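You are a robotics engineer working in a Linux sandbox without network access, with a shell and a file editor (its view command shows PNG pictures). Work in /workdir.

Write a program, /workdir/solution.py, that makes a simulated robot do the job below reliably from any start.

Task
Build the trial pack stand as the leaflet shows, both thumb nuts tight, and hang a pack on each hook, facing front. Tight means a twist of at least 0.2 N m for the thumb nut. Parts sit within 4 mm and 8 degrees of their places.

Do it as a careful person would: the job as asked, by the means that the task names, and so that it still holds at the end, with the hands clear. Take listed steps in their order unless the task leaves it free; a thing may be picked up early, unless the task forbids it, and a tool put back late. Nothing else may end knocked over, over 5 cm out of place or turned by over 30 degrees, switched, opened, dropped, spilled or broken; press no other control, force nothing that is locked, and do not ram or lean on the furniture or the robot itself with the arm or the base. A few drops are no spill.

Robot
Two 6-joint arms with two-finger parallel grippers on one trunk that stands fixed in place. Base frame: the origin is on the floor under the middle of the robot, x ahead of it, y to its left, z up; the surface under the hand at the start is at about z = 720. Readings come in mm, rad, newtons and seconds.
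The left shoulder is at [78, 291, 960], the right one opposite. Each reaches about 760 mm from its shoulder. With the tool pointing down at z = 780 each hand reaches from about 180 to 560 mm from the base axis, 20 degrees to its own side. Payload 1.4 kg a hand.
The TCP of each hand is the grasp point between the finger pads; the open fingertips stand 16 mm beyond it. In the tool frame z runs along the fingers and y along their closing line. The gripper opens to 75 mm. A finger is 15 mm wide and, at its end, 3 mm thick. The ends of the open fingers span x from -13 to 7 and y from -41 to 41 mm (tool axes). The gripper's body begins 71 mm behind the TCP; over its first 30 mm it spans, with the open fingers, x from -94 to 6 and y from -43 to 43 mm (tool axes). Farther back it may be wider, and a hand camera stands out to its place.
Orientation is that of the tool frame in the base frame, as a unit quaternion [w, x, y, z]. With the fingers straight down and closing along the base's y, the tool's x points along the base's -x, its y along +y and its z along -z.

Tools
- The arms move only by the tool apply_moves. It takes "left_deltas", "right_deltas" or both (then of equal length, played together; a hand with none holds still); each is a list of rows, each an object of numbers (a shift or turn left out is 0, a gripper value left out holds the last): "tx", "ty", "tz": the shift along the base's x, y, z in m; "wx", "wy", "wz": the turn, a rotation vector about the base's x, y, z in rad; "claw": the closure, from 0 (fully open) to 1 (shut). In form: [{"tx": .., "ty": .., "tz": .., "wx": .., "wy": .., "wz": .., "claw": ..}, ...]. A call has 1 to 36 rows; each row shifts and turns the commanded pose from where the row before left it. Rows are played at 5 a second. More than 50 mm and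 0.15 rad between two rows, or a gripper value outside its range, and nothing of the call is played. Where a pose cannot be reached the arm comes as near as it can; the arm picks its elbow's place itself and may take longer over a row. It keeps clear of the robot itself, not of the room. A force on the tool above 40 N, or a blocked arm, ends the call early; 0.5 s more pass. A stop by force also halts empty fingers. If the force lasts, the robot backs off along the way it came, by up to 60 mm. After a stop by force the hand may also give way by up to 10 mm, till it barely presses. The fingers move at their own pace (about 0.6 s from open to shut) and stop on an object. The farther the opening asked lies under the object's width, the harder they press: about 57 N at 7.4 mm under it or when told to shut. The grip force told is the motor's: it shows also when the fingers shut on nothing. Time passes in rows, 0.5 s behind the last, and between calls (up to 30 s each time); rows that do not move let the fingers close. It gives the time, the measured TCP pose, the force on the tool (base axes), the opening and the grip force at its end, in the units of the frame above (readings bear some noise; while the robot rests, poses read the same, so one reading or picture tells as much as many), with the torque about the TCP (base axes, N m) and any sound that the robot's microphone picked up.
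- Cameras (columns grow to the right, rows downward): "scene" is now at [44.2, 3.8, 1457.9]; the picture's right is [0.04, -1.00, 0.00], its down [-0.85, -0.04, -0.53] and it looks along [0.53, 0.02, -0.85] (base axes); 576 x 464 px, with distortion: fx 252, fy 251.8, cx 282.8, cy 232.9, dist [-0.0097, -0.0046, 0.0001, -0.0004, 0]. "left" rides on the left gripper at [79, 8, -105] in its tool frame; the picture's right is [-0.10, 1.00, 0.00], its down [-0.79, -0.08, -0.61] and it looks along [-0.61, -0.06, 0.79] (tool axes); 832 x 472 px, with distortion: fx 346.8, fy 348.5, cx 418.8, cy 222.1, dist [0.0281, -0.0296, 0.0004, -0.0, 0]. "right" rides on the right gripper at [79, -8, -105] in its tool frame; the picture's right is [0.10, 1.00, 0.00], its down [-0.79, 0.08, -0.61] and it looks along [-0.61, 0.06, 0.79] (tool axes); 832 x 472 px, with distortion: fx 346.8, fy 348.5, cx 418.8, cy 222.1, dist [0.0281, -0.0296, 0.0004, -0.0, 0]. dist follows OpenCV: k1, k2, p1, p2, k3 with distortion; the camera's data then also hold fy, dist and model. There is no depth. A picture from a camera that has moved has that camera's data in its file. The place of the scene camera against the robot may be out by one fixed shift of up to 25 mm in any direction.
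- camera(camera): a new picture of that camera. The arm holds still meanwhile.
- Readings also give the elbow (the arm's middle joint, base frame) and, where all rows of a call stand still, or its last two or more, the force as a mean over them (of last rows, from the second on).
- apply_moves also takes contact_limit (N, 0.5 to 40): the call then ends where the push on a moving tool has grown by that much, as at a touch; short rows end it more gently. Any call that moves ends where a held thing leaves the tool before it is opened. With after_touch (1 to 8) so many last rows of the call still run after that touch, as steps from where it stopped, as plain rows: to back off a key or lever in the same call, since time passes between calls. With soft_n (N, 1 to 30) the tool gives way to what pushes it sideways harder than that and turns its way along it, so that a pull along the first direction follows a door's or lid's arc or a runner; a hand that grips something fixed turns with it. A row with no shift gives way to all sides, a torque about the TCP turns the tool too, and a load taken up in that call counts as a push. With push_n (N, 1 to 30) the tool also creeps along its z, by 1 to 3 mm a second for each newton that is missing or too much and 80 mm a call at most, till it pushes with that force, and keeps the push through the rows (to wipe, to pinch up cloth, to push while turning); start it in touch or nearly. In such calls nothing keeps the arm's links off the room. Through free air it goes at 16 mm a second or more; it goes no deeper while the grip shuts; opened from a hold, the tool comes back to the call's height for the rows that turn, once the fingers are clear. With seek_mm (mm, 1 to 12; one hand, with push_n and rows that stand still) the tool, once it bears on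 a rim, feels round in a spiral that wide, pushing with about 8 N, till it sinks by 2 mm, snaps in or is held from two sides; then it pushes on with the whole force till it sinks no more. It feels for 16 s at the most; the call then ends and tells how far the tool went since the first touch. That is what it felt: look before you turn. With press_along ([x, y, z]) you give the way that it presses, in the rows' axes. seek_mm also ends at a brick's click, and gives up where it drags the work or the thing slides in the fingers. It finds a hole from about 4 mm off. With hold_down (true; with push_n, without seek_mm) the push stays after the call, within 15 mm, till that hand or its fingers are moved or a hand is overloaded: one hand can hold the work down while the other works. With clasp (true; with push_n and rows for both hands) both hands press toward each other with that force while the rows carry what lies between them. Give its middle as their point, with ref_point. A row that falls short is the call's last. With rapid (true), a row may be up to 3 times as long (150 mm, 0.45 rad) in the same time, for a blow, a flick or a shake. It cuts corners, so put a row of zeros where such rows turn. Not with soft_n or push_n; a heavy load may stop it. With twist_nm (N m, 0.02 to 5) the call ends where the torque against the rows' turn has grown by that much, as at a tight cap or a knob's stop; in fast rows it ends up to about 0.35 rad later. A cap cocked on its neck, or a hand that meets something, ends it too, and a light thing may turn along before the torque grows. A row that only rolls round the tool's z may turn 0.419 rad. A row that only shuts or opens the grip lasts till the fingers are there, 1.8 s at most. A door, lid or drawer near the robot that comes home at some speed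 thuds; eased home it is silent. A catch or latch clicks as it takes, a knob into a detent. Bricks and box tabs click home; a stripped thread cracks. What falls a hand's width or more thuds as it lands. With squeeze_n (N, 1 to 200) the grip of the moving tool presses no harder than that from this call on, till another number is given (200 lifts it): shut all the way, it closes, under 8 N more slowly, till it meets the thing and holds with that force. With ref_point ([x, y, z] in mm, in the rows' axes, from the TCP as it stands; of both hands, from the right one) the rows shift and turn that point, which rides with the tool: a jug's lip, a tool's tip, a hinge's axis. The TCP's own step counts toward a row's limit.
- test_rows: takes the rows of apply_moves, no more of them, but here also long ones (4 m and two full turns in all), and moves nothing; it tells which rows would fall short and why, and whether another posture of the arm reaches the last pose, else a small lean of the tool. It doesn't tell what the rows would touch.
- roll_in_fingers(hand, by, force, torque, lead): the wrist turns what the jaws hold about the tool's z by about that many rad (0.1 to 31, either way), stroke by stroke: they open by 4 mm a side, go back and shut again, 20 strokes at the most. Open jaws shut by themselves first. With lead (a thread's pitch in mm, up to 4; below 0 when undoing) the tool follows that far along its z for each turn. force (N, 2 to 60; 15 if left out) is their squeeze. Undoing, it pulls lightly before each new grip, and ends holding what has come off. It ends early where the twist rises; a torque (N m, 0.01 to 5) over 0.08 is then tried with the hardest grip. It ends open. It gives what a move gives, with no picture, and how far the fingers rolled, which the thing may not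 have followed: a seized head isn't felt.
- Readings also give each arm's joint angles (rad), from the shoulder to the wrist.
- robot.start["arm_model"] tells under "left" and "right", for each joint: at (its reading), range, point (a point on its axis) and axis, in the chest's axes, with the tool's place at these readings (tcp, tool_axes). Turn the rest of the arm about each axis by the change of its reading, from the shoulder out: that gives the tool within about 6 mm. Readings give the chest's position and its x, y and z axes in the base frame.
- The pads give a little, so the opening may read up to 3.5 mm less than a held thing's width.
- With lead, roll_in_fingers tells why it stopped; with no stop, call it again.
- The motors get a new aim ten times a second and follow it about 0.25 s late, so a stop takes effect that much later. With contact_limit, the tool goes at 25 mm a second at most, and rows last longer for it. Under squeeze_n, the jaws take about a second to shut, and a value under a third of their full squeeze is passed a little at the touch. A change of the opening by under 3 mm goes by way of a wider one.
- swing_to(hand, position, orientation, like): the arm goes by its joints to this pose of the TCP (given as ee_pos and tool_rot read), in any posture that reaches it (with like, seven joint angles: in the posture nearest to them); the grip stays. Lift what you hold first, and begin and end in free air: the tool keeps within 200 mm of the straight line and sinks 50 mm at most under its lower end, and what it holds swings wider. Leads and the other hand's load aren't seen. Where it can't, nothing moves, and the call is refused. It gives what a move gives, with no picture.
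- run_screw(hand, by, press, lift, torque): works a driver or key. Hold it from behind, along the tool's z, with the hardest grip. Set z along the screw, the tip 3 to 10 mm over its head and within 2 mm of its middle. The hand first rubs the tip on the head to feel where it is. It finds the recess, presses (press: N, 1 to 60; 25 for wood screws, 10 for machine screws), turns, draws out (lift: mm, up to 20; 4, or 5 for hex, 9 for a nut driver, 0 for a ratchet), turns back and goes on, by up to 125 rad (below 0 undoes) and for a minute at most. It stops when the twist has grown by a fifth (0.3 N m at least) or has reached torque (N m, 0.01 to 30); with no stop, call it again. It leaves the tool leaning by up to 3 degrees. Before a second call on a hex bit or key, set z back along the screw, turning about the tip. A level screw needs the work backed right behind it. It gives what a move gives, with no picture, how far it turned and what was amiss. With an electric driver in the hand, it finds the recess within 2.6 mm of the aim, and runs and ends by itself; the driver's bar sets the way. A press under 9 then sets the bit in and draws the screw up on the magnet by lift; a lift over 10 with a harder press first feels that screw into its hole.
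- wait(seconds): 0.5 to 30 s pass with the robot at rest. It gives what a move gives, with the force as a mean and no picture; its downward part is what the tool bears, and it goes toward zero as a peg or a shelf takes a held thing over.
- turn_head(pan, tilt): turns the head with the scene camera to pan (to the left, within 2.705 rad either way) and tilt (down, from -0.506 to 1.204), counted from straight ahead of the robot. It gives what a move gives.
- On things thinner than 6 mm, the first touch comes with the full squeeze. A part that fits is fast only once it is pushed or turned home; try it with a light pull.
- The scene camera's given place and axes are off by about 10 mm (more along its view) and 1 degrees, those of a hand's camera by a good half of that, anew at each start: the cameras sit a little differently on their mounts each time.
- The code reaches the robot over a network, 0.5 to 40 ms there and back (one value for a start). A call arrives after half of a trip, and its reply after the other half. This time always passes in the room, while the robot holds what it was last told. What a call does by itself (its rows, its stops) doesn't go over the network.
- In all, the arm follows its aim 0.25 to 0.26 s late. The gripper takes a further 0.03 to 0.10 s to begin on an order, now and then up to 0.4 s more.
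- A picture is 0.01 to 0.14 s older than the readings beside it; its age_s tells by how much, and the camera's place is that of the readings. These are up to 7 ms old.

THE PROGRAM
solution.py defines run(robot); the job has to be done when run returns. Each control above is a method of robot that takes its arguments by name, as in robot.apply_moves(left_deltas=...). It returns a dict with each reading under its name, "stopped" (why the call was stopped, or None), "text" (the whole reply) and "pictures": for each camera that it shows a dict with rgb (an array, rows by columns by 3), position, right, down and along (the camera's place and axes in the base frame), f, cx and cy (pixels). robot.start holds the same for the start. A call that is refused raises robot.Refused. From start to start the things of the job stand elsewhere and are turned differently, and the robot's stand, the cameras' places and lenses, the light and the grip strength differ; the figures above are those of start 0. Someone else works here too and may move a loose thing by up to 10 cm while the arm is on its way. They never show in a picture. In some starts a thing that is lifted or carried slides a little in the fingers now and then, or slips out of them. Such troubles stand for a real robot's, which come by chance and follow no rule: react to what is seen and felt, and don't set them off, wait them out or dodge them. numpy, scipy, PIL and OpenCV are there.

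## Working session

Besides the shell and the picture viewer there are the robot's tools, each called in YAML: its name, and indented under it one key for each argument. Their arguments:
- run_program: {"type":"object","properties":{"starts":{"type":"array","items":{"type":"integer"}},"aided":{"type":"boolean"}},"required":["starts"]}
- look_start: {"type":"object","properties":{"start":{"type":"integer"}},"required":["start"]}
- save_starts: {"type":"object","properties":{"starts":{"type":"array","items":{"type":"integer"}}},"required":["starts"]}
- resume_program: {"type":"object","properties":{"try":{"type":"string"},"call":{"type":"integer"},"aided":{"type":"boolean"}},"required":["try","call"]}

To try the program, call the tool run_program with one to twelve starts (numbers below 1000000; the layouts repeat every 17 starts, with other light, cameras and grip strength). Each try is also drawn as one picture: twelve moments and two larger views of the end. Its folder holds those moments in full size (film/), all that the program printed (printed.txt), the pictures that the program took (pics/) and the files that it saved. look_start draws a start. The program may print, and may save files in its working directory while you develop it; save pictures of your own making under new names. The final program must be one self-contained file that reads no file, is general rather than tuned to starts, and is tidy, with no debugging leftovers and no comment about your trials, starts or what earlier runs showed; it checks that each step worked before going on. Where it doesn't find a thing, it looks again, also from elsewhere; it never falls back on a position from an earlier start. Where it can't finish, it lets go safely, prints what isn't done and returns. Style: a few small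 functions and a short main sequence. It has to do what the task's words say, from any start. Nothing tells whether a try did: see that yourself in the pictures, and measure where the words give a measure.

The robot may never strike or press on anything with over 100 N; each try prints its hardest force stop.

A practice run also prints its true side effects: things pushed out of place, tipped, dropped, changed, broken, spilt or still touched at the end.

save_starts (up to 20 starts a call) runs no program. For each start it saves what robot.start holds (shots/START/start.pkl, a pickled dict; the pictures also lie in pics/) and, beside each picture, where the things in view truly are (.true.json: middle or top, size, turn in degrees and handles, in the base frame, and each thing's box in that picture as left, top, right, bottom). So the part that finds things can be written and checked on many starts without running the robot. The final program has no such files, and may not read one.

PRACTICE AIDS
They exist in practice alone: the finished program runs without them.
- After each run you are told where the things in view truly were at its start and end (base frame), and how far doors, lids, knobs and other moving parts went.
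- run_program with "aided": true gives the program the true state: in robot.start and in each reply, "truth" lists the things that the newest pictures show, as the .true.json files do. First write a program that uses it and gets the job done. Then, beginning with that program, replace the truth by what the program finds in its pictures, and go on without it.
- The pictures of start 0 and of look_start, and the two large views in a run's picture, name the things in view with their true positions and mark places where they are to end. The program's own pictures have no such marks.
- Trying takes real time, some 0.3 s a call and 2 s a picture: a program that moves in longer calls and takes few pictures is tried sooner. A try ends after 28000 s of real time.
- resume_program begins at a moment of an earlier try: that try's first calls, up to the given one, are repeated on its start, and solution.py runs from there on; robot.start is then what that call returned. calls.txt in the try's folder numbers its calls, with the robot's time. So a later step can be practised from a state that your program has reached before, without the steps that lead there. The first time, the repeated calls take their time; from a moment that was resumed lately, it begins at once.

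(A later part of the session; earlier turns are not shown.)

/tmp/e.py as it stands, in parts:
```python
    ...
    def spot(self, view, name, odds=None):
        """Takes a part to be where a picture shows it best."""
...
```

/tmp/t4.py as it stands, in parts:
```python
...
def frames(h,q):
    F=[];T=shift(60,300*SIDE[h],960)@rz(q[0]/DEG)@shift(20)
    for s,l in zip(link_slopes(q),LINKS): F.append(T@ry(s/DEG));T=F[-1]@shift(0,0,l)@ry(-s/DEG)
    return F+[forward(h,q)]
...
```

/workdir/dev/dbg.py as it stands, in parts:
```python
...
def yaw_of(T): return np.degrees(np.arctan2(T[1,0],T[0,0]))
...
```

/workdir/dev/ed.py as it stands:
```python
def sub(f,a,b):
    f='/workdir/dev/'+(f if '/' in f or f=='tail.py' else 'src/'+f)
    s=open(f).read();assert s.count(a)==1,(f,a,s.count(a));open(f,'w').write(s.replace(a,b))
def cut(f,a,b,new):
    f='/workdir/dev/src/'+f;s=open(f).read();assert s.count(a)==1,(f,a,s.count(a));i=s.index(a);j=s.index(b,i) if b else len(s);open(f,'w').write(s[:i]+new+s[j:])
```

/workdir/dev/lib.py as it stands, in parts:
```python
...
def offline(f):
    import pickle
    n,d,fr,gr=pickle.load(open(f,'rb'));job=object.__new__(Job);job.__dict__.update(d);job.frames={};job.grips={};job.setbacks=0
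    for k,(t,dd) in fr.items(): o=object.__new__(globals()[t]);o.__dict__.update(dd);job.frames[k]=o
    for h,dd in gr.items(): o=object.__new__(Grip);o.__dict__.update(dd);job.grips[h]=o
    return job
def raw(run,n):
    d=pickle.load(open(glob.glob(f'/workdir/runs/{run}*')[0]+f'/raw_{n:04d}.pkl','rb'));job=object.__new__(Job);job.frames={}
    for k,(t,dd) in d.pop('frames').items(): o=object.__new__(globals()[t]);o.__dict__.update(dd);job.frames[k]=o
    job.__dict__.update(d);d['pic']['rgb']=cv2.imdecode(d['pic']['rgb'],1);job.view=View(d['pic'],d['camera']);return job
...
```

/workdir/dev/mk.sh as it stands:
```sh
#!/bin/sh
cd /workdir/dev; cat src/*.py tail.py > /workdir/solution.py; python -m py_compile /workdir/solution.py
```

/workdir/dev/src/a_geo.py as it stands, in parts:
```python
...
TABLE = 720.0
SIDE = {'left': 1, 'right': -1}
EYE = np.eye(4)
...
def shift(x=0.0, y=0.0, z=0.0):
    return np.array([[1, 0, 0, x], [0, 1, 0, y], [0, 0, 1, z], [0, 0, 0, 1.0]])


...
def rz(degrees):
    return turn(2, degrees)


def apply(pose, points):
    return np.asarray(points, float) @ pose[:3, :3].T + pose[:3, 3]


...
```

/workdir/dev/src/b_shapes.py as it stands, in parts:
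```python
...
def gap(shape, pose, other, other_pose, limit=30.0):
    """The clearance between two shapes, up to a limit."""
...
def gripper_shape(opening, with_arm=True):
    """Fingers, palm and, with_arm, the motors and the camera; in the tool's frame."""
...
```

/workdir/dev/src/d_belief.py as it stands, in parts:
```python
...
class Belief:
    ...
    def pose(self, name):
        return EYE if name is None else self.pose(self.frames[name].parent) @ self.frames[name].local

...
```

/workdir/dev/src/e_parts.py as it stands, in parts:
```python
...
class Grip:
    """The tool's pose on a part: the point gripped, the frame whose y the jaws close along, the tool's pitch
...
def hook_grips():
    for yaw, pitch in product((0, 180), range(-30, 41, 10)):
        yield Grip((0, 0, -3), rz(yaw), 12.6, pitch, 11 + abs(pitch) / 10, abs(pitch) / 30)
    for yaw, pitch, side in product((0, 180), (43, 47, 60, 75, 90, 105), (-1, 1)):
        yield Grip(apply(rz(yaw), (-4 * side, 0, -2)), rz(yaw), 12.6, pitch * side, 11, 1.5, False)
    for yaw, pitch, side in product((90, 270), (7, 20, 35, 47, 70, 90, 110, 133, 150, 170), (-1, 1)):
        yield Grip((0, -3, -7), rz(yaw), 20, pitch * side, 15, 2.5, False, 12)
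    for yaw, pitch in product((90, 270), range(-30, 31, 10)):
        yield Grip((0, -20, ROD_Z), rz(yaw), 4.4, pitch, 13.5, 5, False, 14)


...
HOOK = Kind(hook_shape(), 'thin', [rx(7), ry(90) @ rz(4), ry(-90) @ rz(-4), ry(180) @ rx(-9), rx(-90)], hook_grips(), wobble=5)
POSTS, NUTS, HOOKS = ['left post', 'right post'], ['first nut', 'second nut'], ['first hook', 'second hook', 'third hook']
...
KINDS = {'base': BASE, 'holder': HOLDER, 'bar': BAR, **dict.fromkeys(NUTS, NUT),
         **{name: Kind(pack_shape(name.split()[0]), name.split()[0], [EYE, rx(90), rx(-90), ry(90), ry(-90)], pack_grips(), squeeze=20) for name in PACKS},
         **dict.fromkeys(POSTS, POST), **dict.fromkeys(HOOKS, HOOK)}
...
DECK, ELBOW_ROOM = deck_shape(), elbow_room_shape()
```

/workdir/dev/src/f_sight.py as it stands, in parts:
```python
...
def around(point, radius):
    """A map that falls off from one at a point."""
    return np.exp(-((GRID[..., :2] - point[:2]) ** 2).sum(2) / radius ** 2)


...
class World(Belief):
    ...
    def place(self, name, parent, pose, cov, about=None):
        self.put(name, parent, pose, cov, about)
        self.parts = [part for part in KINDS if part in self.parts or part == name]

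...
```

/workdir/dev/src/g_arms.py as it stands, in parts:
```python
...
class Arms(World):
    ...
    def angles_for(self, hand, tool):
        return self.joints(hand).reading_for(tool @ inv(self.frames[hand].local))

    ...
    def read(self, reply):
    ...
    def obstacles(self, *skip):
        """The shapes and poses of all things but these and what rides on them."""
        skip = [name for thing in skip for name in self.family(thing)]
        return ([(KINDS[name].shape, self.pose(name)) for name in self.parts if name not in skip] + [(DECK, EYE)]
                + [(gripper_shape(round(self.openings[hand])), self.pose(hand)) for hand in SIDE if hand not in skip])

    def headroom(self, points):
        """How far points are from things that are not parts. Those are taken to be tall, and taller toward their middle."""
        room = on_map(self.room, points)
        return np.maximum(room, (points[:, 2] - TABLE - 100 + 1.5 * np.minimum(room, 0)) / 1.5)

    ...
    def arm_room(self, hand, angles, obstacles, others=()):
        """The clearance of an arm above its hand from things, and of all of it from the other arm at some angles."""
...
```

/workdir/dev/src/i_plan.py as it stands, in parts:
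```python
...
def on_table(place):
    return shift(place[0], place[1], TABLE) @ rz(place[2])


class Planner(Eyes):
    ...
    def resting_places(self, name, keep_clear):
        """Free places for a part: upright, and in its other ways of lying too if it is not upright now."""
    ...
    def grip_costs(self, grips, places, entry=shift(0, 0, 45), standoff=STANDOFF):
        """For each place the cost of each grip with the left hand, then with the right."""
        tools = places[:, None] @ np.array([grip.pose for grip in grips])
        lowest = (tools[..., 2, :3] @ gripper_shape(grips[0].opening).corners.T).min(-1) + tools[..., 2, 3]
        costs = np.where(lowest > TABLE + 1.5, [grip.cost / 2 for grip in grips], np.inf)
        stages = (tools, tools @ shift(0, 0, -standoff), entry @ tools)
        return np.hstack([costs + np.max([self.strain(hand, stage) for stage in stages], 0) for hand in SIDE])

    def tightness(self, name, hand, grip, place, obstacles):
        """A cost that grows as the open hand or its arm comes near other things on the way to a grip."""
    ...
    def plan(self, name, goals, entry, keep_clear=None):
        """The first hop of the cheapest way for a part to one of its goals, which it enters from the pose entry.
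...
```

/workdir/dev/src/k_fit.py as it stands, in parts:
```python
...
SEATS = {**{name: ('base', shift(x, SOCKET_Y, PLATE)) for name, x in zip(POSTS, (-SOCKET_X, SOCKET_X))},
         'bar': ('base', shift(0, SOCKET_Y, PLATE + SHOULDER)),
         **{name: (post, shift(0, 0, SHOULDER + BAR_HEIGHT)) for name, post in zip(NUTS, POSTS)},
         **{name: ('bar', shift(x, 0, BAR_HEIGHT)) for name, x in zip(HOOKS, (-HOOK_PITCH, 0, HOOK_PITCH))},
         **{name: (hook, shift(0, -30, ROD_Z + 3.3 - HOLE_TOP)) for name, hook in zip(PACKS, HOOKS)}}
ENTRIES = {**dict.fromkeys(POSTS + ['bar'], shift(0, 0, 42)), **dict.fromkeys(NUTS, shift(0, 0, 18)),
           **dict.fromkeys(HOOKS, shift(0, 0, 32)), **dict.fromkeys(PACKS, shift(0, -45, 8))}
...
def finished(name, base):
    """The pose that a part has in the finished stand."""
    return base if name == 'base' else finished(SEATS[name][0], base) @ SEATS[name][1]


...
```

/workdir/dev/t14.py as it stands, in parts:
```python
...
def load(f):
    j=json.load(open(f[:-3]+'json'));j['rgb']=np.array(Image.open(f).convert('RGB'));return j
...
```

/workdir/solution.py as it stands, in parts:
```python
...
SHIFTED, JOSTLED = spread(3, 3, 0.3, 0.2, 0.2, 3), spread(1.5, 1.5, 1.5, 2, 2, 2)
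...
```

```bash
cd /workdir/dev; ./mk.sh; cat dbg.py | head -60; ls ../runs/046_start7* | head -30; for r in 046_start7 046_start9 046_start11 046_start10; do ls ../runs/$r/ | grep ck_ | tr '\n' ' '; echo; done
```

```text
import pickle,time,json,glob,sys,os
np.set_printoptions(precision=1,suppress=True,linewidth=200)
TN={'stand base':['base'],'parts holder':['holder'],'crossbar':['bar'],'thumb nut':NUTS,'stand post':POSTS,'display hook':HOOKS,'vitamin d pack':PACKS[:1],'probiotic pack':PACKS[1:2],'melatonin pack':PACKS[2:]}
def truth_of(s):
    th={}
    for c in['scene','left','right']:
        for t in json.load(open(f'/workdir/shots/{s%17}/pics/000_{c}.true.json'))['things']: th[(t['name'],tuple(t['centre']))]=t
    out={}
    for k,t in sorted(th.items(),key=lambda e:-e[0][1][1]):
        for n in TN.get(t['name'],[]):
            if n not in out: out[n]=t;break
    if 'holder' not in out:
        T=true_pose('left post',out['left post'])@inv(IN_HOLDER['left post']);out['holder']=dict(centre=list(apply(T,HOLDER.shape.middle)),yaw=out['left post']['yaw'],tilt=0)
    return out
def true_pose(n,t): return shift(*t['centre'])@rz(t['yaw'])@shift(*-KINDS[n].shape.middle)
def yaw_of(T): return np.degrees(np.arctan2(T[1,0],T[0,0]))
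def overlay(w,view,names=None,scale=1,scores=None,gamma=.8,upright=True):
    im=(255*np.clip(view.image/235,0,1)**gamma).astype(np.uint8)
    if scale!=1: im=cv2.resize(im,None,fx=scale,fy=scale,interpolation=cv2.INTER_CUBIC)
    for n in (w.parts if names is None else names):
        sh=fingers_shape(round(w.openings[n],1)) if n in SIDE else KINDS[n].shape;C=inv(w.pose(view.camera))@w.pose(n)
        i=view.visible(sh,C,[] if n in SIDE else w.screens(view,[n]))[0];sc=(scores or {}).get(n,1)
        for p in (view.project(apply(C,sh.points[i]))+.5)*scale-.5: cv2.circle(im,(int(p[0]*16),int(p[1]*16)),10,(0,255,0) if sc and sc>=SEEN else (255,0,255),-1,cv2.LINE_AA,4)
    return np.ascontiguousarray(im[::-1,::-1]) if view.size[0]==832 and upright else im
def sheet(ims,cols,name='/tmp/a.png',labels=None):
    h=max(i.shape[0] for i in ims);w=max(i.shape[1] for i in ims);W=np.zeros((h*((len(ims)+cols-1)//cols),w*cols,3),np.uint8)
    for k,i in enumerate(ims):
        W[k//cols*h:k//cols*h+i.shape[0],k%cols*w:k%cols*w+i.shape[1]]=i
        cv2.putText(W,str(labels[k] if labels else k),(k%cols*w+3,k//cols*h+14),0,.5,(255,255,0),1)
    cv2.imwrite(name,W[...,::-1])
calls.txt
ck_0000.pkl
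ck_0022.pkl
ck_0069.pkl
ck_0256.pkl
ck_0311.pkl
ck_0336.pkl
ck_0337.pkl
ck_0351.pkl
ck_0352.pkl
ck_0387.pkl
ck_0455.pkl
ck_0790.pkl
ck_0921.pkl
ck_0980.pkl
ck_0990.pkl
ck_1000.pkl
ck_1013.pkl
ck_1018.pkl
ck_1021.pkl
film
film.png
log.txt
ov_0011.jpg
ov_0014.jpg
ov_0019.jpg
ov_0022.jpg
ov_0025.jpg
ov_0028.jpg
ov_0031.jpg
ck_0000.pkl ck_0022.pkl ck_0069.pkl ck_0256.pkl ck_0311.pkl ck_0336.pkl ck_0337.pkl ck_0351.pkl ck_0352.pkl ck_0387.pkl ck_0455.pkl ck_0790.pkl ck_0921.pkl ck_0980.pkl ck_0990.pkl ck_1000.pkl ck_1013.pkl ck_1018.pkl ck_1021.pkl 
ck_0000.pkl ck_0023.pkl ck_0129.pkl ck_0160.pkl ck_0167.pkl ck_0214.pkl ck_0217.pkl ck_0220.pkl ck_0223.pkl ck_0226.pkl 
ck_0000.pkl ck_0022.pkl ck_0114.pkl ck_0212.pkl ck_0327.pkl ck_0429.pkl ck_0526.pkl ck_0634.pkl ck_0806.pkl ck_0856.pkl ck_0905.pkl ck_0962.pkl ck_1091.pkl ck_1224.pkl ck_1269.pkl ck_1275.pkl ck_1281.pkl ck_1287.pkl ck_1293.pkl ck_1299.pkl ck_1305.pkl 
ck_0000.pkl ck_0022.pkl ck_0106.pkl ck_0162.pkl ck_0218.pkl ck_0285.pkl ck_0304.pkl ck_0312.pkl ck_0317.pkl 
```

```bash
cd /workdir/dev; cat > /tmp/t10.py <<'E'
import sys;sys.path.insert(0,'/workdir/dev')
from lib import *
for R,ck,name in (('046_start7','0921','first hook'),('046_start9','0129','first hook'),('046_start11','1269','second hook'),('046_start10','0317','green pack')):
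    j=offline(f'/workdir/runs/{R}/ck_{ck}.pkl');j.reserved=[]
    print(R,name,name in j.parts)
    for n in j.parts:
        T=j.pose(n);print('   ',n,j.frames[n].parent,apply(T,KINDS[n].shape.middle),round(yaw_of(T)),'up',T[2,:3].round(2)) if n in HOOKS+['holder','base',name] else 0
E
python3 /tmp/t10.py; python3 - <<'E'
import json
for s in (7,9,11,10):
    for t in json.load(open(f'/workdir/shots/{s}/pics/000_scene.true.json'))['things']:
        if 'hook' in t['name'] or 'holder' in t['name'] or (s==10 and 'prob' in t['name']): print(s,{k:v for k,v in t.items() if k not in('box',)})
E
```

```text
046_start7 first hook True
    base table [405.9  81.6 738.6] -105 up [-0. -0.  1.]
    holder table [ 432.5 -169.8  741.9] -66 up [-0. -0.  1.]
    first hook table [ 564.5 -101.7  729. ] -11 up [-0.   0.2 -1. ]
    second hook holder [ 402.1 -183.8  754.5] -66 up [0. 0. 1.]
    third hook holder [ 423.8 -231.7  754.4] -65 up [0. 0. 1.]
046_start9 first hook True
    base table [543.9 116.8 738.1] -102 up [ 0. -0.  1.]
    holder table [ 469.7 -140.4  742.7] -79 up [ 0. -0.  1.]
    first hook table [575.7 251.9 729.6] -107 up [0.  0.1 1. ]
    second hook holder [ 436.8 -146.6  755.5] -79 up [0. 0. 1.]
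    third hook holder [ 446.4 -197.9  755.6] -79 up [0. 0. 1.]
046_start11 second hook True
    base table [398.1  -6.6 738.8] -88 up [ 0. -0.  1.]
    holder table [ 446.4 -280.   743. ] -73 up [ 0. -0.  1.]
    first hook bar [398.1  68.3 869.5] -88 up [0. 0. 1.]
    second hook table [ 398.4 -289.7  739.5] -100 up [-0.   0.1  1. ]
    third hook holder [ 430.  -339.7  756. ] -73 up [0. 0. 1.]
046_start10 green pack True
    base table [446.1  55.8 738.2] 76 up [-0.  0.  1.]
    holder table [ 320.9 -205.9  742.6] -104 up [ 0. -0.  1.]
    green pack table [183.5 239.8 766.9] -118 up [ 0. -0.  1.]
    first hook holder [ 301.  -147.3  755.3] -104 up [0. 0. 1.]
    second hook holder [ 288.4 -197.9  755.3] -104 up [0. 0. 1.]
    third hook holder [ 275.7 -248.5  755.5] -104 up [0. 0. 1.]
7 {'name': 'display hook', 'centre': [347.0, -83.0, 727.0], 'size': [20.0, 70.0, 25.0], 'yaw': -141.0, 'tilt': 90, 'foot_top_z': [712.0, 742.0]}
7 {'name': 'display hook', 'centre': [402.0, -182.0, 755.0], 'size': [20.0, 70.0, 25.0], 'yaw': -66.0, 'tilt': 1, 'foot_top_z': [742.0, 768.0]}
7 {'name': 'display hook', 'centre': [424.0, -229.0, 755.0], 'size': [20.0, 70.0, 25.0], 'yaw': -66.0, 'tilt': 1, 'foot_top_z': [742.0, 768.0]}
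7 {'name': 'parts holder', 'centre': [433.0, -168.0, 742.0], 'size': [150.0, 170.0, 45.0], 'yaw': -66.0, 'tilt': 0, 'foot_top_z': [720.0, 765.0]}
9 {'name': 'display hook', 'centre': [395.0, -65.0, 731.0], 'size': [20.0, 70.0, 25.0], 'yaw': 40.0, 'tilt': 90, 'foot_top_z': [720.0, 743.0]}
9 {'name': 'display hook', 'centre': [437.0, -146.0, 755.0], 'size': [20.0, 70.0, 25.0], 'yaw': -79.0, 'tilt': 1, 'foot_top_z': [742.0, 768.0]}
9 {'name': 'display hook', 'centre': [447.0, -197.0, 755.0], 'size': [20.0, 70.0, 25.0], 'yaw': -79.0, 'tilt': 1, 'foot_top_z': [742.0, 768.0]}
11 {'name': 'display hook', 'centre': [402.0, -237.0, 755.0], 'size': [20.0, 70.0, 25.0], 'yaw': -72.0, 'tilt': 1, 'foot_top_z': [742.0, 768.0]}
11 {'name': 'display hook', 'centre': [403.0, -287.0, 740.0], 'size': [20.0, 70.0, 25.0], 'yaw': -99.0, 'tilt': 7, 'foot_top_z': [723.0, 756.0]}
11 {'name': 'display hook', 'centre': [434.0, -336.0, 755.0], 'size': [20.0, 70.0, 25.0], 'yaw': -72.0, 'tilt': 1, 'foot_top_z': [742.0, 768.0]}
11 {'name': 'parts holder', 'centre': [450.0, -276.0, 742.0], 'size': [150.0, 170.0, 45.0], 'yaw': -72.0, 'tilt': 0, 'foot_top_z': [720.0, 765.0]}
10 {'name': 'display hook', 'centre': [301.0, -147.0, 755.0], 'size': [20.0, 70.0, 25.0], 'yaw': -104.0, 'tilt': 1, 'foot_top_z': [742.0, 768.0]}
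10 {'name': 'display hook', 'centre': [289.0, -197.0, 755.0], 'size': [20.0, 70.0, 25.0], 'yaw': -104.0, 'tilt': 1, 'foot_top_z': [742.0, 768.0]}
10 {'name': 'probiotic pack', 'centre': [184.0, 240.0, 767.0], 'size': [48.0, 20.0, 94.0], 'yaw': -118.0, 'tilt': 0, 'foot_top_z': [720.0, 814.0]}
10 {'name': 'display hook', 'centre': [276.0, -248.0, 755.0], 'size': [20.0, 70.0, 25.0], 'yaw': -104.0, 'tilt': 1, 'foot_top_z': [742.0, 768.0]}
10 {'name': 'parts holder', 'centre': [322.0, -205.0, 742.0], 'size': [150.0, 170.0, 45.0], 'yaw': -104.0, 'tilt': 0, 'foot_top_z': [720.0, 765.0]}
```

```bash
cd /workdir/dev; cat > /tmp/t10.py <<'E'
import sys;sys.path.insert(0,'/workdir/dev')
from lib import *
import time
def chain(j,name):
    seat=finished(name,j.pose('base'));entry=ENTRIES[name]
    for k in range(4):
        t=time.time()
        try: hand,grip,place,last=j.plan(name,[seat@tw for tw in KINDS[name].twins],seat@entry@inv(seat))
        except Setback as e: print('   ',e,round(time.time()-t));return
        T=j.pose(name)
        print('   ',hand,'p',grip.pitch,'w',grip.width,'tight %.1f'%j.tightness(name,hand,grip,T,j.obstacles(name,*SIDE)),'toolz',(T@grip.pose)[:3,2].round(2),'->',place[:3,3],'up',place[2,:3].round(2),last,round(time.time()-t),'s')
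        if last: return
        j.place(name,'table',place,SHIFTED)
for R,ck,name,pt,ns in (('046_start7','0921','first hook',(347,-83,727),(40,28,37,31,34)),('046_start9','0129','first hook',(395,-65,731),(26,32,35,38,63,77,88)),('046_start11','1269','second hook',(403,-287,740),(43,28,162)),('046_start10','0317','green pack',None,())):
    c=offline(f'/workdir/runs/{R}/ck_{ck}.pkl');c.reserved=[]
    print(R,name)
    for n in ns:
        j=raw(R,n);j.table,j.floor=c.table,c.floor
        if j.spot(j.view,name,1.0*(around(np.array(pt),30)>.1)):
            T=j.pose(name);print('  spot',n,apply(T,KINDS[name].shape.middle),'up',T[2,:3].round(2),'rod',-T[:3,1].round(2))
            c.place(name,'table',c.pose('holder')@inv(j.pose('holder'))@T,SHIFTED);break
    chain(c,name)
E
python3 /tmp/t10.py
```

```text
046_start7 first hook
  spot 40 [348.  -81.4 726.4] up [ 1.   0.1 -0. ] rod [-0.8 -0.6 -0.1]
    there is no way to take the first hook to its place 0
046_start9 first hook
  spot 32 [399.3 -63.8 731.3] up [ 1. -0. -0.] rod [-0.8 -0.6  0. ]
    there is no way to take the first hook to its place 0
046_start11 second hook
  spot 43 [ 404.7 -288.6  739.7] up [0.  0.1 1. ] rod [-1.   0.2 -0.1]
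    right p 35 w 20 tight 1.9 toolz [ 0.6 -0.1 -0.8] -> [321.  181.5 742.6] up [0.  0.1 1. ] False 0 s
    left p 20 w 12.6 tight 1.4 toolz [ 0.4  0.  -0.9] -> [429.6  -5.2 877.5] up [ 0. -0.  1.] True 0 s
046_start10 green pack
    there is no way to take the green pack to its place 0
```

```bash
cd /workdir/dev; cat >> /tmp/t10.py <<'E'
    if 1:
        j=c;grips=KINDS[name].grips;T=j.pose(name)
        co=j.grip_costs(grips,np.array([T]))[0];ob=j.obstacles(name,*SIDE)
        for k in np.flatnonzero(np.isfinite(co)):
            hand,g=list(SIDE)[k//len(grips)],grips[k%len(grips)];tool=T@g.pose;b=[(gripper_shape(round(g.opening)),EYE)]
            near=sorted((round(gap(b[0][0],tool,KINDS[n].shape,j.pose(n)),1),n) for n in j.parts if n!=name)[0]
            print('      ',hand,g.pitch,g.width,'cost %.1f'%co[k],'tight %.1f'%j.tightness(name,hand,g,T,ob),'own %.1f'%gap(b[0][0],tool,KINDS[name].shape,T),'head %.0f'%j.headroom(apply(tool,b[0][0].dots)).min(),'deck %.0f'%gap(b[0][0],tool,DECK,EYE),'arm %.0f'%j.arm_room(hand,j.angles_for(hand,tool),ob),near,tool[:3,2].round(2))
E
python3 /tmp/t10.py | awk '/046_start11/{s=1} /046_start10/{s=0} !s' | cut -c1-150 | head -90
```

```text
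046_start7 first hook
  spot 40 [348.  -81.4 726.4] up [ 1.   0.1 -0. ] rod [-0.8 -0.6 -0.1]
    there is no way to take the first hook to its place 0
       left -43 12.6 cost 1.4 tight inf own 4.4 head 164 deck 30 arm 35 (np.float64(0.9), 'base') [ 0.5 -0.5 -0.7]
       left -47 12.6 cost 1.3 tight inf own 4.0 head 160 deck 30 arm 25 (np.float64(1.0), 'base') [ 0.5 -0.5 -0.7]
       left -60 12.6 cost 1.3 tight inf own 3.4 head 150 deck 30 arm 13 (np.float64(1.2), 'right post') [ 0.4 -0.3 -0.9]
       left -75 12.6 cost 1.5 tight inf own 3.3 head 142 deck 30 arm 24 (np.float64(0.2), 'right post') [ 0.3 -0.1 -1. ]
       left -90 12.6 cost 4.6 tight inf own 2.5 head 138 deck 30 arm 27 (np.float64(-0.3), 'right post') [ 0.1  0.1 -1. ]
       right -60 12.6 cost 1.7 tight inf own 3.4 head 150 deck 30 arm 29 (np.float64(1.2), 'right post') [ 0.4 -0.3 -0.9]
       right -75 12.6 cost 1.5 tight inf own 3.3 head 142 deck 30 arm 0 (np.float64(0.2), 'right post') [ 0.3 -0.1 -1. ]
       right -90 12.6 cost 1.4 tight inf own 2.5 head 138 deck 30 arm -5 (np.float64(-0.3), 'right post') [ 0.1  0.1 -1. ]
       right -105 12.6 cost 1.3 tight inf own 0.8 head 122 deck 30 arm 20 (np.float64(-0.6), 'right post') [-0.   0.3 -0.9]
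       right 60 12.6 cost 1.4 tight 2.1 own 2.3 head 174 deck 30 arm 40 (np.float64(2.6), 'base') [ 0.4 -0.3 -0.9]
       right 75 12.6 cost 1.3 tight 1.9 own 1.9 head 169 deck 30 arm 40 (np.float64(3.3), 'base') [ 0.3 -0.1 -1. ]
       right 90 12.6 cost 1.4 tight 2.4 own 3.0 head 152 deck 30 arm 23 (np.float64(1.8), 'right post') [ 0.1  0.1 -1. ]
       right 105 12.6 cost 1.4 tight inf own 3.5 head 136 deck 30 arm 2 (np.float64(-0.8), 'right post') [-0.   0.3 -0.9]
046_start9 first hook
  spot 32 [399.3 -63.8 731.3] up [ 1. -0. -0.] rod [-0.8 -0.6  0. ]
    there is no way to take the first hook to its place 0
       left -43 12.6 cost 1.3 tight inf own 4.4 head 180 deck 30 arm 40 (np.float64(-2.2), 'bar') [ 0.5 -0.6 -0.7]
       left -47 12.6 cost 1.3 tight inf own 4.0 head 175 deck 30 arm 40 (np.float64(-2.3), 'bar') [ 0.4 -0.6 -0.7]
       left -60 12.6 cost 1.3 tight 0.0 own 3.4 head 160 deck 30 arm 40 (np.float64(15.1), 'holder') [ 0.3 -0.4 -0.9]
       left -75 12.6 cost 1.6 tight 0.0 own 3.3 head 145 deck 30 arm 32 (np.float64(14.8), 'holder') [ 0.2 -0.2 -1. ]
       left -90 12.6 cost 8.5 tight inf own 2.5 head 133 deck 30 arm 5 (np.float64(3.0), 'left post') [-0. -0. -1.]
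       right -43 12.6 cost 2.7 tight inf own 4.4 head 180 deck 30 arm 40 (np.float64(-2.2), 'bar') [ 0.5 -0.6 -0.7]
       right -47 12.6 cost 2.2 tight inf own 4.0 head 175 deck 30 arm 40 (np.float64(-2.3), 'bar') [ 0.4 -0.6 -0.7]
       right -60 12.6 cost 1.7 tight 0.0 own 3.4 head 160 deck 30 arm 40 (np.float64(15.1), 'holder') [ 0.3 -0.4 -0.9]
       right -75 12.6 cost 1.6 tight 0.0 own 3.3 head 145 deck 30 arm 40 (np.float64(14.8), 'holder') [ 0.2 -0.2 -1. ]
       right -90 12.6 cost 1.6 tight 2.0 own 2.5 head 133 deck 30 arm 17 (np.float64(3.0), 'left post') [-0. -0. -1.]
       right -105 12.6 cost 1.8 tight inf own 0.8 head 122 deck 30 arm -24 (np.float64(-3.5), 'left post') [-0.2  0.2 -1. ]
       right 60 12.6 cost 1.8 tight 2.5 own 2.3 head 185 deck 30 arm 40 (np.float64(1.6), 'bar') [ 0.3 -0.4 -0.9]
       right 75 12.6 cost 1.6 tight 0.0 own 1.9 head 167 deck 30 arm 40 (np.float64(12.3), 'holder') [ 0.2 -0.2 -1. ]
       right 90 12.6 cost 1.6 tight 0.0 own 3.0 head 152 deck 30 arm 40 (np.float64(14.3), 'holder') [-0. -0. -1.]
       right 105 12.6 cost 1.7 tight 0.0 own 3.5 head 137 deck 30 arm 40 (np.float64(15.1), 'holder') [-0.2  0.2 -1. ]
046_start10 green pack
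    there is no way to take the green pack to its place 0
       left -50 48 cost 1.4 tight inf own 10.0 head 201 deck 12 arm 21 (np.float64(-2.8), 'bar') [-0.7  0.4 -0.6]
       left -50 48 cost 2.1 tight inf own 10.0 head 192 deck 16 arm 27 (np.float64(-1.2), 'bar') [-0.7  0.4 -0.6]
       left -40 48 cost 1.1 tight 1.3 own 10.0 head 216 deck 8 arm 40 (np.float64(5.0), 'bar') [-0.6  0.3 -0.8]
       left -40 48 cost 1.7 tight 0.0 own 10.0 head 209 deck 10 arm 40 (np.float64(13.7), 'bar') [-0.6  0.3 -0.8]
       left -30 48 cost 0.9 tight 1.7 own 10.0 head 234 deck 4 arm 40 (np.float64(19.6), 'bar') [-0.4  0.2 -0.9]
       left -30 48 cost 1.5 tight 0.9 own 10.0 head 230 deck 6 arm 40 (np.float64(28.2), 'bar') [-0.4  0.2 -0.9]
       left -20 48 cost 0.8 tight inf own 10.0 head 255 deck -0 arm 40 (30.0, 'bar') [-0.3  0.2 -0.9]
       left -20 48 cost 1.3 tight 2.4 own 10.0 head 252 deck 2 arm 40 (30.0, 'bar') [-0.3  0.2 -0.9]
       left -10 48 cost 0.7 tight inf own 10.0 head 265 deck -12 arm 40 (30.0, 'bar') [-0.1  0.1 -1. ]
       left -10 48 cost 1.3 tight inf own 10.0 head 265 deck -10 arm 40 (30.0, 'bar') [-0.1  0.1 -1. ]
       left 0 48 cost 0.7 tight inf own 10.0 head 275 deck -28 arm 40 (30.0, 'bar') [-0. -0. -1.]
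       left 0 48 cost 1.2 tight inf own 10.0 head 275 deck -28 arm 40 (30.0, 'bar') [-0. -0. -1.]
       left 10 48 cost 1.0 tight inf own 10.0 head 286 deck -24 arm 6 (30.0, 'bar') [ 0.1 -0.1 -1. ]
       left 10 48 cost 1.4 tight inf own 10.0 head 286 deck -33 arm 4 (30.0, 'bar') [ 0.1 -0.1 -1. ]
       left -60 20 cost 2.1 tight inf own 10.0 head 360 deck -23 arm -43 (30.0, 'bar') [ 0.4  0.8 -0.5]
       left -45 20 cost 2.0 tight inf own 10.0 head 360 deck -23 arm -57 (30.0, 'bar') [ 0.3  0.6 -0.7]
       left -30 20 cost 2.1 tight inf own 10.0 head 353 deck -22 arm -6 (30.0, 'bar') [ 0.2  0.4 -0.9]
       left -15 20 cost 2.2 tight inf own 10.0 head 344 deck -21 arm 39 (30.0, 'bar') [ 0.1  0.2 -1. ]
       left 0 20 cost 2.4 tight inf own 10.0 head 338 deck -23 arm 15 (30.0, 'bar') [-0. -0. -1.]
       left 15 20 cost 2.4 tight inf own 10.0 head 328 deck -19 arm 5 (30.0, 'bar') [-0.1 -0.2 -1. ]
       left -60 20 cost 2.1 tight inf own 10.0 head 293 deck 1 arm 2 (np.float64(20.3), 'orange pack') [-0.4 -0.8 -0.5]
       left -45 20 cost 2.0 tight inf own 10.0 head 291 deck -4 arm -5 (30.0, 'bar') [-0.3 -0.6 -0.7]
       left -30 20 cost 2.1 tight inf own 10.0 head 301 deck -11 arm 32 (30.0, 'bar') [-0.2 -0.4 -0.9]
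       left -15 20 cost 2.2 tight inf own 10.0 head 305 deck -15 arm 40 (30.0, 'bar') [-0.1 -0.2 -1. ]
       left 0 20 cost 2.4 tight inf own 10.0 head 310 deck -20 arm 14 (30.0, 'bar') [-0. -0. -1.]
       left 15 20 cost 2.4 tight inf own 10.0 head 316 deck -19 arm 4 (30.0, 'bar') [ 0.1  0.2 -1. ]
       right 30 20 cost 2.4 tight inf own 10.0 head 326 deck -21 arm 16 (30.0, 'bar') [ 0.2  0.4 -0.9]
       right 45 20 cost 2.0 tight inf own 10.0 head 335 deck -22 arm 28 (30.0, 'bar') [ 0.3  0.6 -0.7]
       right 60 20 cost 1.9 tight inf own 10.0 head 350 deck -23 arm 34 (30.0, 'bar') [ 0.4  0.8 -0.5]
```

```bash
cd /workdir/dev; cat > /tmp/t11.py <<'E'
import sys;sys.path.insert(0,'/workdir/dev')
from lib import *
import time
R,ck,name,pt,n='046_start7','0921','first hook',(347,-83,727),40
c=offline(f'/workdir/runs/{R}/ck_{ck}.pkl');c.reserved=[]
j=raw(R,n);j.table,j.floor=c.table,c.floor
j.spot(j.view,name,1.0*(around(np.array(pt),30)>.1));T=j.pose(name)
c.place(name,'table',c.pose('holder')@inv(j.pose('holder'))@T,SHIFTED)
P=np.array(c.resting_places(name,[]));G=HOOK.grips;co=c.grip_costs(G,P)
print(len(P))
for r,rest in enumerate(HOOK.rests):
    m=np.abs(P[:,2,:3]-rest[2,:3]).sum(1)<.01
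    ok=np.isfinite(co[m]).any(0).reshape(2,-1).any(0)
    print(r,m.sum(),[(i,G[i].pitch,G[i].width) for i in np.flatnonzero(ok)])
    for i,g in enumerate(G):
        tool=shift(0,0,TABLE)@rest@g.pose
        if g.pitch in(43,47,-43,-47): print('     ',i,g.pitch,g.width,'low %.1f'%(apply(tool,gripper_shape(g.opening).corners)[:,2].min()-TABLE),'%.1f'%(apply(tool,gripper_shape(G[0].opening).corners)[:,2].min()-TABLE),'own %.1f'%gap(gripper_shape(g.opening),g.pose,HOOK.shape,EYE)) if r<3 else 0
E
python3 /tmp/t11.py | sed 's/np.int64//g; s/[()]//g' | cut -c1-700
```

```text
500
0 153 [0, -30, 12.6, 1, -20, 12.6, 2, -10, 12.6, 3, 0, 12.6, 4, 10, 12.6, 5, 20, 12.6, 6, 30, 12.6, 7, 40, 12.6, 8, -30, 12.6, 9, -20, 12.6, 10, -10, 12.6, 11, 0, 12.6, 12, 10, 12.6, 13, 20, 12.6, 14, 30, 12.6, 15, 40, 12.6, 17, 43, 12.6, 19, 47, 12.6, 29, 43, 12.6, 31, 47, 12.6, 40, -7, 20, 41, 7, 20, 42, -20, 20, 43, 20, 20, 44, -35, 20, 45, 35, 20, 46, -47, 20, 60, -7, 20, 61, 7, 20, 62, -20, 20, 63, 20, 20, 64, -35, 20, 65, 35, 20, 67, 47, 20, 80, -30, 4.4, 81, -20, 4.4, 82, -10, 4.4, 83, 0, 4.4, 84, 10, 4.4, 88, -20, 4.4, 89, -10, 4.4, 90, 0, 4.4, 91, 10, 4.4, 92, 20, 4.4]
      16 -43 12.6 low 0.9 0.9 own 4.4
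      17 43 12.6 low 9.9 9.9 own 4.4
      18 -47 12.6 low -7.1 -7.1 own 4.0
      19 47 12.6 low 9.8 9.8 own 3.9
      28 -43 12.6 low 0.9 0.9 own 4.4
      29 43 12.6 low 9.9 9.9 own 4.4
      30 -47 12.6 low -7.1 -7.1 own 4.0
      31 47 12.6 low 9.8 9.8 own 3.9
      46 -47 20 low 10.0 10.0 own 6.0
      47 47 20 low -4.6 -4.6 own 6.0
      66 -47 20 low -18.4 -18.4 own 6.0
      67 47 20 low 10.0 10.0 own 6.0
1 75 [21, 60, 12.6, 23, 75, 12.6, 25, 90, 12.6, 27, 105, 12.6, 28, -43, 12.6, 30, -47, 12.6, 32, -60, 12.6, 34, -75, 12.6, 36, -90, 12.6, 38, -105, 12.6]
      16 -43 12.6 low -198.4 -198.4 own 4.4
      17 43 12.6 low -11.1 -11.1 own 4.4
      18 -47 12.6 low -204.7 -204.7 own 4.0
      19 47 12.6 low -3.1 -3.1 own 3.9
      28 -43 12.6 low 4.5 4.5 own 4.4
      29 43 12.6 low -158.3 -158.3 own 4.4
      30 -47 12.6 low 4.6 4.6 own 4.0
      31 47 12.6 low -160.1 -160.1 own 3.9
      46 -47 20 low -31.4 -31.4 own 6.0
      47 47 20 low -41.0 -41.0 own 6.0
      66 -47 20 low -45.1 -45.1 own 6.0
      67 47 20 low -35.5 -35.5 own 6.0
2 81 [16, -43, 12.6, 18, -47, 12.6, 20, -60, 12.6, 22, -75, 12.6, 24, -90, 12.6, 26, -105, 12.6, 33, 60, 12.6, 35, 75, 12.6, 37, 90, 12.6, 39, 105, 12.6]
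      16 -43 12.6 low 4.5 4.5 own 4.4
      17 43 12.6 low -158.3 -158.3 own 4.4
      18 -47 12.6 low 4.6 4.6 own 4.0
      19 47 12.6 low -160.1 -160.1 own 3.9
      28 -43 12.6 low -198.4 -198.4 own 4.4
      29 43 12.6 low -11.1 -11.1 own 4.4
      30 -47 12.6 low -204.7 -204.7 own 4.0
      31 47 12.6 low -3.1 -3.1 own 3.9
      46 -47 20 low -31.4 -31.4 own 6.0
      47 47 20 low -41.0 -41.0 own 6.0
      66 -47 20 low -45.1 -45.1 own 6.0
      67 47 20 low -35.5 -35.5 own 6.0
3 89 [54, -133, 20, 56, -150, 20, 57, 150, 20, 58, -170, 20, 59, 170, 20, 75, 133, 20, 76, -150, 20, 77, 150, 20, 78, -170, 20, 79, 170, 20]
4 102 [49, 70, 20, 51, 90, 20, 53, 110, 20, 55, 133, 20, 66, -47, 20, 68, -70, 20, 70, -90, 20, 72, -110, 20]
```

```bash
cd /workdir/dev; cat > /tmp/t12.py <<'E'
import sys;sys.path.insert(0,'/workdir/dev')
from lib import *
for p in (-42,-40,-38,-35,-30,-25):
  for pt,back in (((4,0,-2),11),((4,0,-2),13),((2,0,-3),13),((3,0,-4),12)):
    g=Grip(pt,EYE,12.6,p,back)
    print(p,pt,back,['%.1f'%(apply(rest@g.pose,gripper_shape(g.opening).corners)[:,2].min()) for rest in HOOK.rests[:3:2]],'own %.1f'%gap(gripper_shape(g.opening),g.pose,HOOK.shape,EYE),'tip',apply(g.pose,[(7,0,16),(-5,0,16)])[:,[0,2]].ravel())
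E
python3 /tmp/t12.py
```

```text
-42 (4, 0, -2) 11 ['2.9', '4.5'] own 4.4 tip [-4.5 -1.   4.4 -9.1]
-42 (4, 0, -2) 13 ['4.3', '5.9'] own 6.4 tip [-3.2  0.5  5.7 -7.6]
-42 (2, 0, -3) 13 ['3.3', '3.9'] own 4.3 tip [-5.2 -0.5  3.7 -8.6]
-42 (3, 0, -4) 12 ['1.6', '4.2'] own 3.3 tip [ -4.9  -2.3   4.  -10.3]
-40 (4, 0, -2) 11 ['6.9', '0.3'] own 4.6 tip [-4.6 -1.3  4.6 -9. ]
-40 (4, 0, -2) 13 ['8.4', '1.6'] own 6.6 tip [-3.3  0.2  5.9 -7.5]
-40 (2, 0, -3) 13 ['7.4', '-0.4'] own 4.5 tip [-5.3 -0.8  3.9 -8.5]
-40 (3, 0, -4) 12 ['5.6', '-0.0'] own 3.4 tip [ -4.9  -2.6   4.3 -10.3]
-38 (4, 0, -2) 11 ['10.9', '-4.5'] own 4.7 tip [-4.6 -1.6  4.9 -9. ]
-38 (4, 0, -2) 13 ['12.4', '-3.2'] own 6.7 tip [-3.4 -0.1  6.1 -7.4]
-38 (2, 0, -3) 13 ['11.5', '-5.2'] own 4.7 tip [-5.4 -1.1  4.1 -8.4]
-38 (3, 0, -4) 12 ['9.7', '-4.8'] own 3.5 tip [ -5.   -2.8   4.5 -10.2]
-35 (4, 0, -2) 11 ['11.3', '-11.6'] own 4.9 tip [-4.6 -2.1  5.2 -9. ]
-35 (4, 0, -2) 13 ['13.0', '-10.4'] own 6.9 tip [-3.5 -0.4  6.4 -7.3]
-35 (2, 0, -3) 13 ['12.0', '-12.4'] own 5.0 tip [-5.5 -1.4  4.4 -8.3]
-35 (3, 0, -4) 12 ['10.2', '-12.0'] own 3.7 tip [ -5.   -3.3   4.8 -10.1]
-30 (4, 0, -2) 11 ['11.5', '-23.3'] own 5.2 tip [-4.6 -2.8  5.8 -8.8]
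-30 (4, 0, -2) 13 ['13.2', '-22.3'] own 7.2 tip [-3.6 -1.1  6.8 -7.1]
-30 (2, 0, -3) 13 ['12.2', '-24.3'] own 5.3 tip [-5.6 -2.1  4.8 -8.1]
-30 (3, 0, -4) 12 ['10.3', '-23.8'] own 4.0 tip [ -5.1  -4.    5.3 -10. ]
-25 (4, 0, -2) 11 ['11.6', '-34.7'] own 5.4 tip [-4.5 -3.6  6.4 -8.6]
-25 (4, 0, -2) 13 ['13.4', '-33.9'] own 7.4 tip [-3.6 -1.8  7.3 -6.8]
-25 (2, 0, -3) 13 ['12.5', '-35.8'] own 5.6 tip [-5.6 -2.8  5.3 -7.8]
-25 (3, 0, -4) 12 ['10.6', '-35.3'] own 4.1 tip [-5.  -4.7  5.8 -9.7]
```

```bash
cd /workdir/dev; python3 - <<'E'
from ed import *
sub('e_parts.py',"(43, 47, 60, 75, 90, 105), (-1, 1)):\n        yield Grip(apply(rz(yaw), (-4 * side, 0, -2)), rz(yaw), 12.6, pitch * side, 11, 1.5, False)","(42, 60, 75, 90, 105), (-1, 1)):\n        yield Grip(apply(rz(yaw), (-4 * side, 0, -2)), rz(yaw), 12.6, pitch * side, 12, 1.5, False)")
s=open('/tmp/t10.py').read()
s=s[:s.index('    if 1:')].replace("    chain(c,name)","    if R!='046_start7' and R!='046_start11': c.place('base','table',on_table((420,30,-90)),SHIFTED)\n    for n in ['bar']+NUTS+POSTS: c.place(n,SEATS[n][0],finished(n,c.pose('base')),SHIFTED)\n    chain(c,name)")
open('/tmp/t10.py','w').write(s)
E
python3 /tmp/t10.py
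```

```text
046_start7 first hook
  spot 40 [348.  -81.4 726.4] up [ 1.   0.1 -0. ] rod [-0.8 -0.6 -0.1]
    left p -42 w 12.6 tight 2.5 toolz [ 0.5 -0.5 -0.7] -> [295.  309.3 742.6] up [0.  0.1 1. ] False 0 s
    left p 0 w 12.6 tight 0.0 toolz [-0.1 -0.1 -1. ] -> [454.  144.2 877.6] up [-0. -0.  1.] True 0 s
046_start9 first hook
  spot 32 [399.3 -63.8 731.3] up [ 1. -0. -0.] rod [-0.8 -0.6  0. ]
    there is no way to take the first hook to its place 0
046_start11 second hook
  spot 43 [ 404.8 -288.6  739.6] up [0.  0.1 1. ] rod [-1.   0.2 -0.1]
    right p 35 w 20 tight 1.9 toolz [ 0.7 -0.1 -0.8] -> [382.9 230.4 742.6] up [0.  0.1 1. ] False 0 s
    left p 30 w 12.6 tight 0.0 toolz [ 0.5 -0.2 -0.9] -> [429.6  -5.2 877.5] up [ 0. -0.  1.] True 0 s
046_start10 green pack
    left p -40 w 48 tight 0.2 toolz [-0.6  0.3 -0.8] -> [285. 180. 720.] up [0. 0. 1.] False 0 s
    right p 40 w 48 tight 0.0 toolz [-0.   0.6 -0.8] -> [420.   30.  779.3] up [0. 0. 1.] True 0 s
```

```bash
cd /workdir/dev; ./mk.sh
```

```text
(no output)
```

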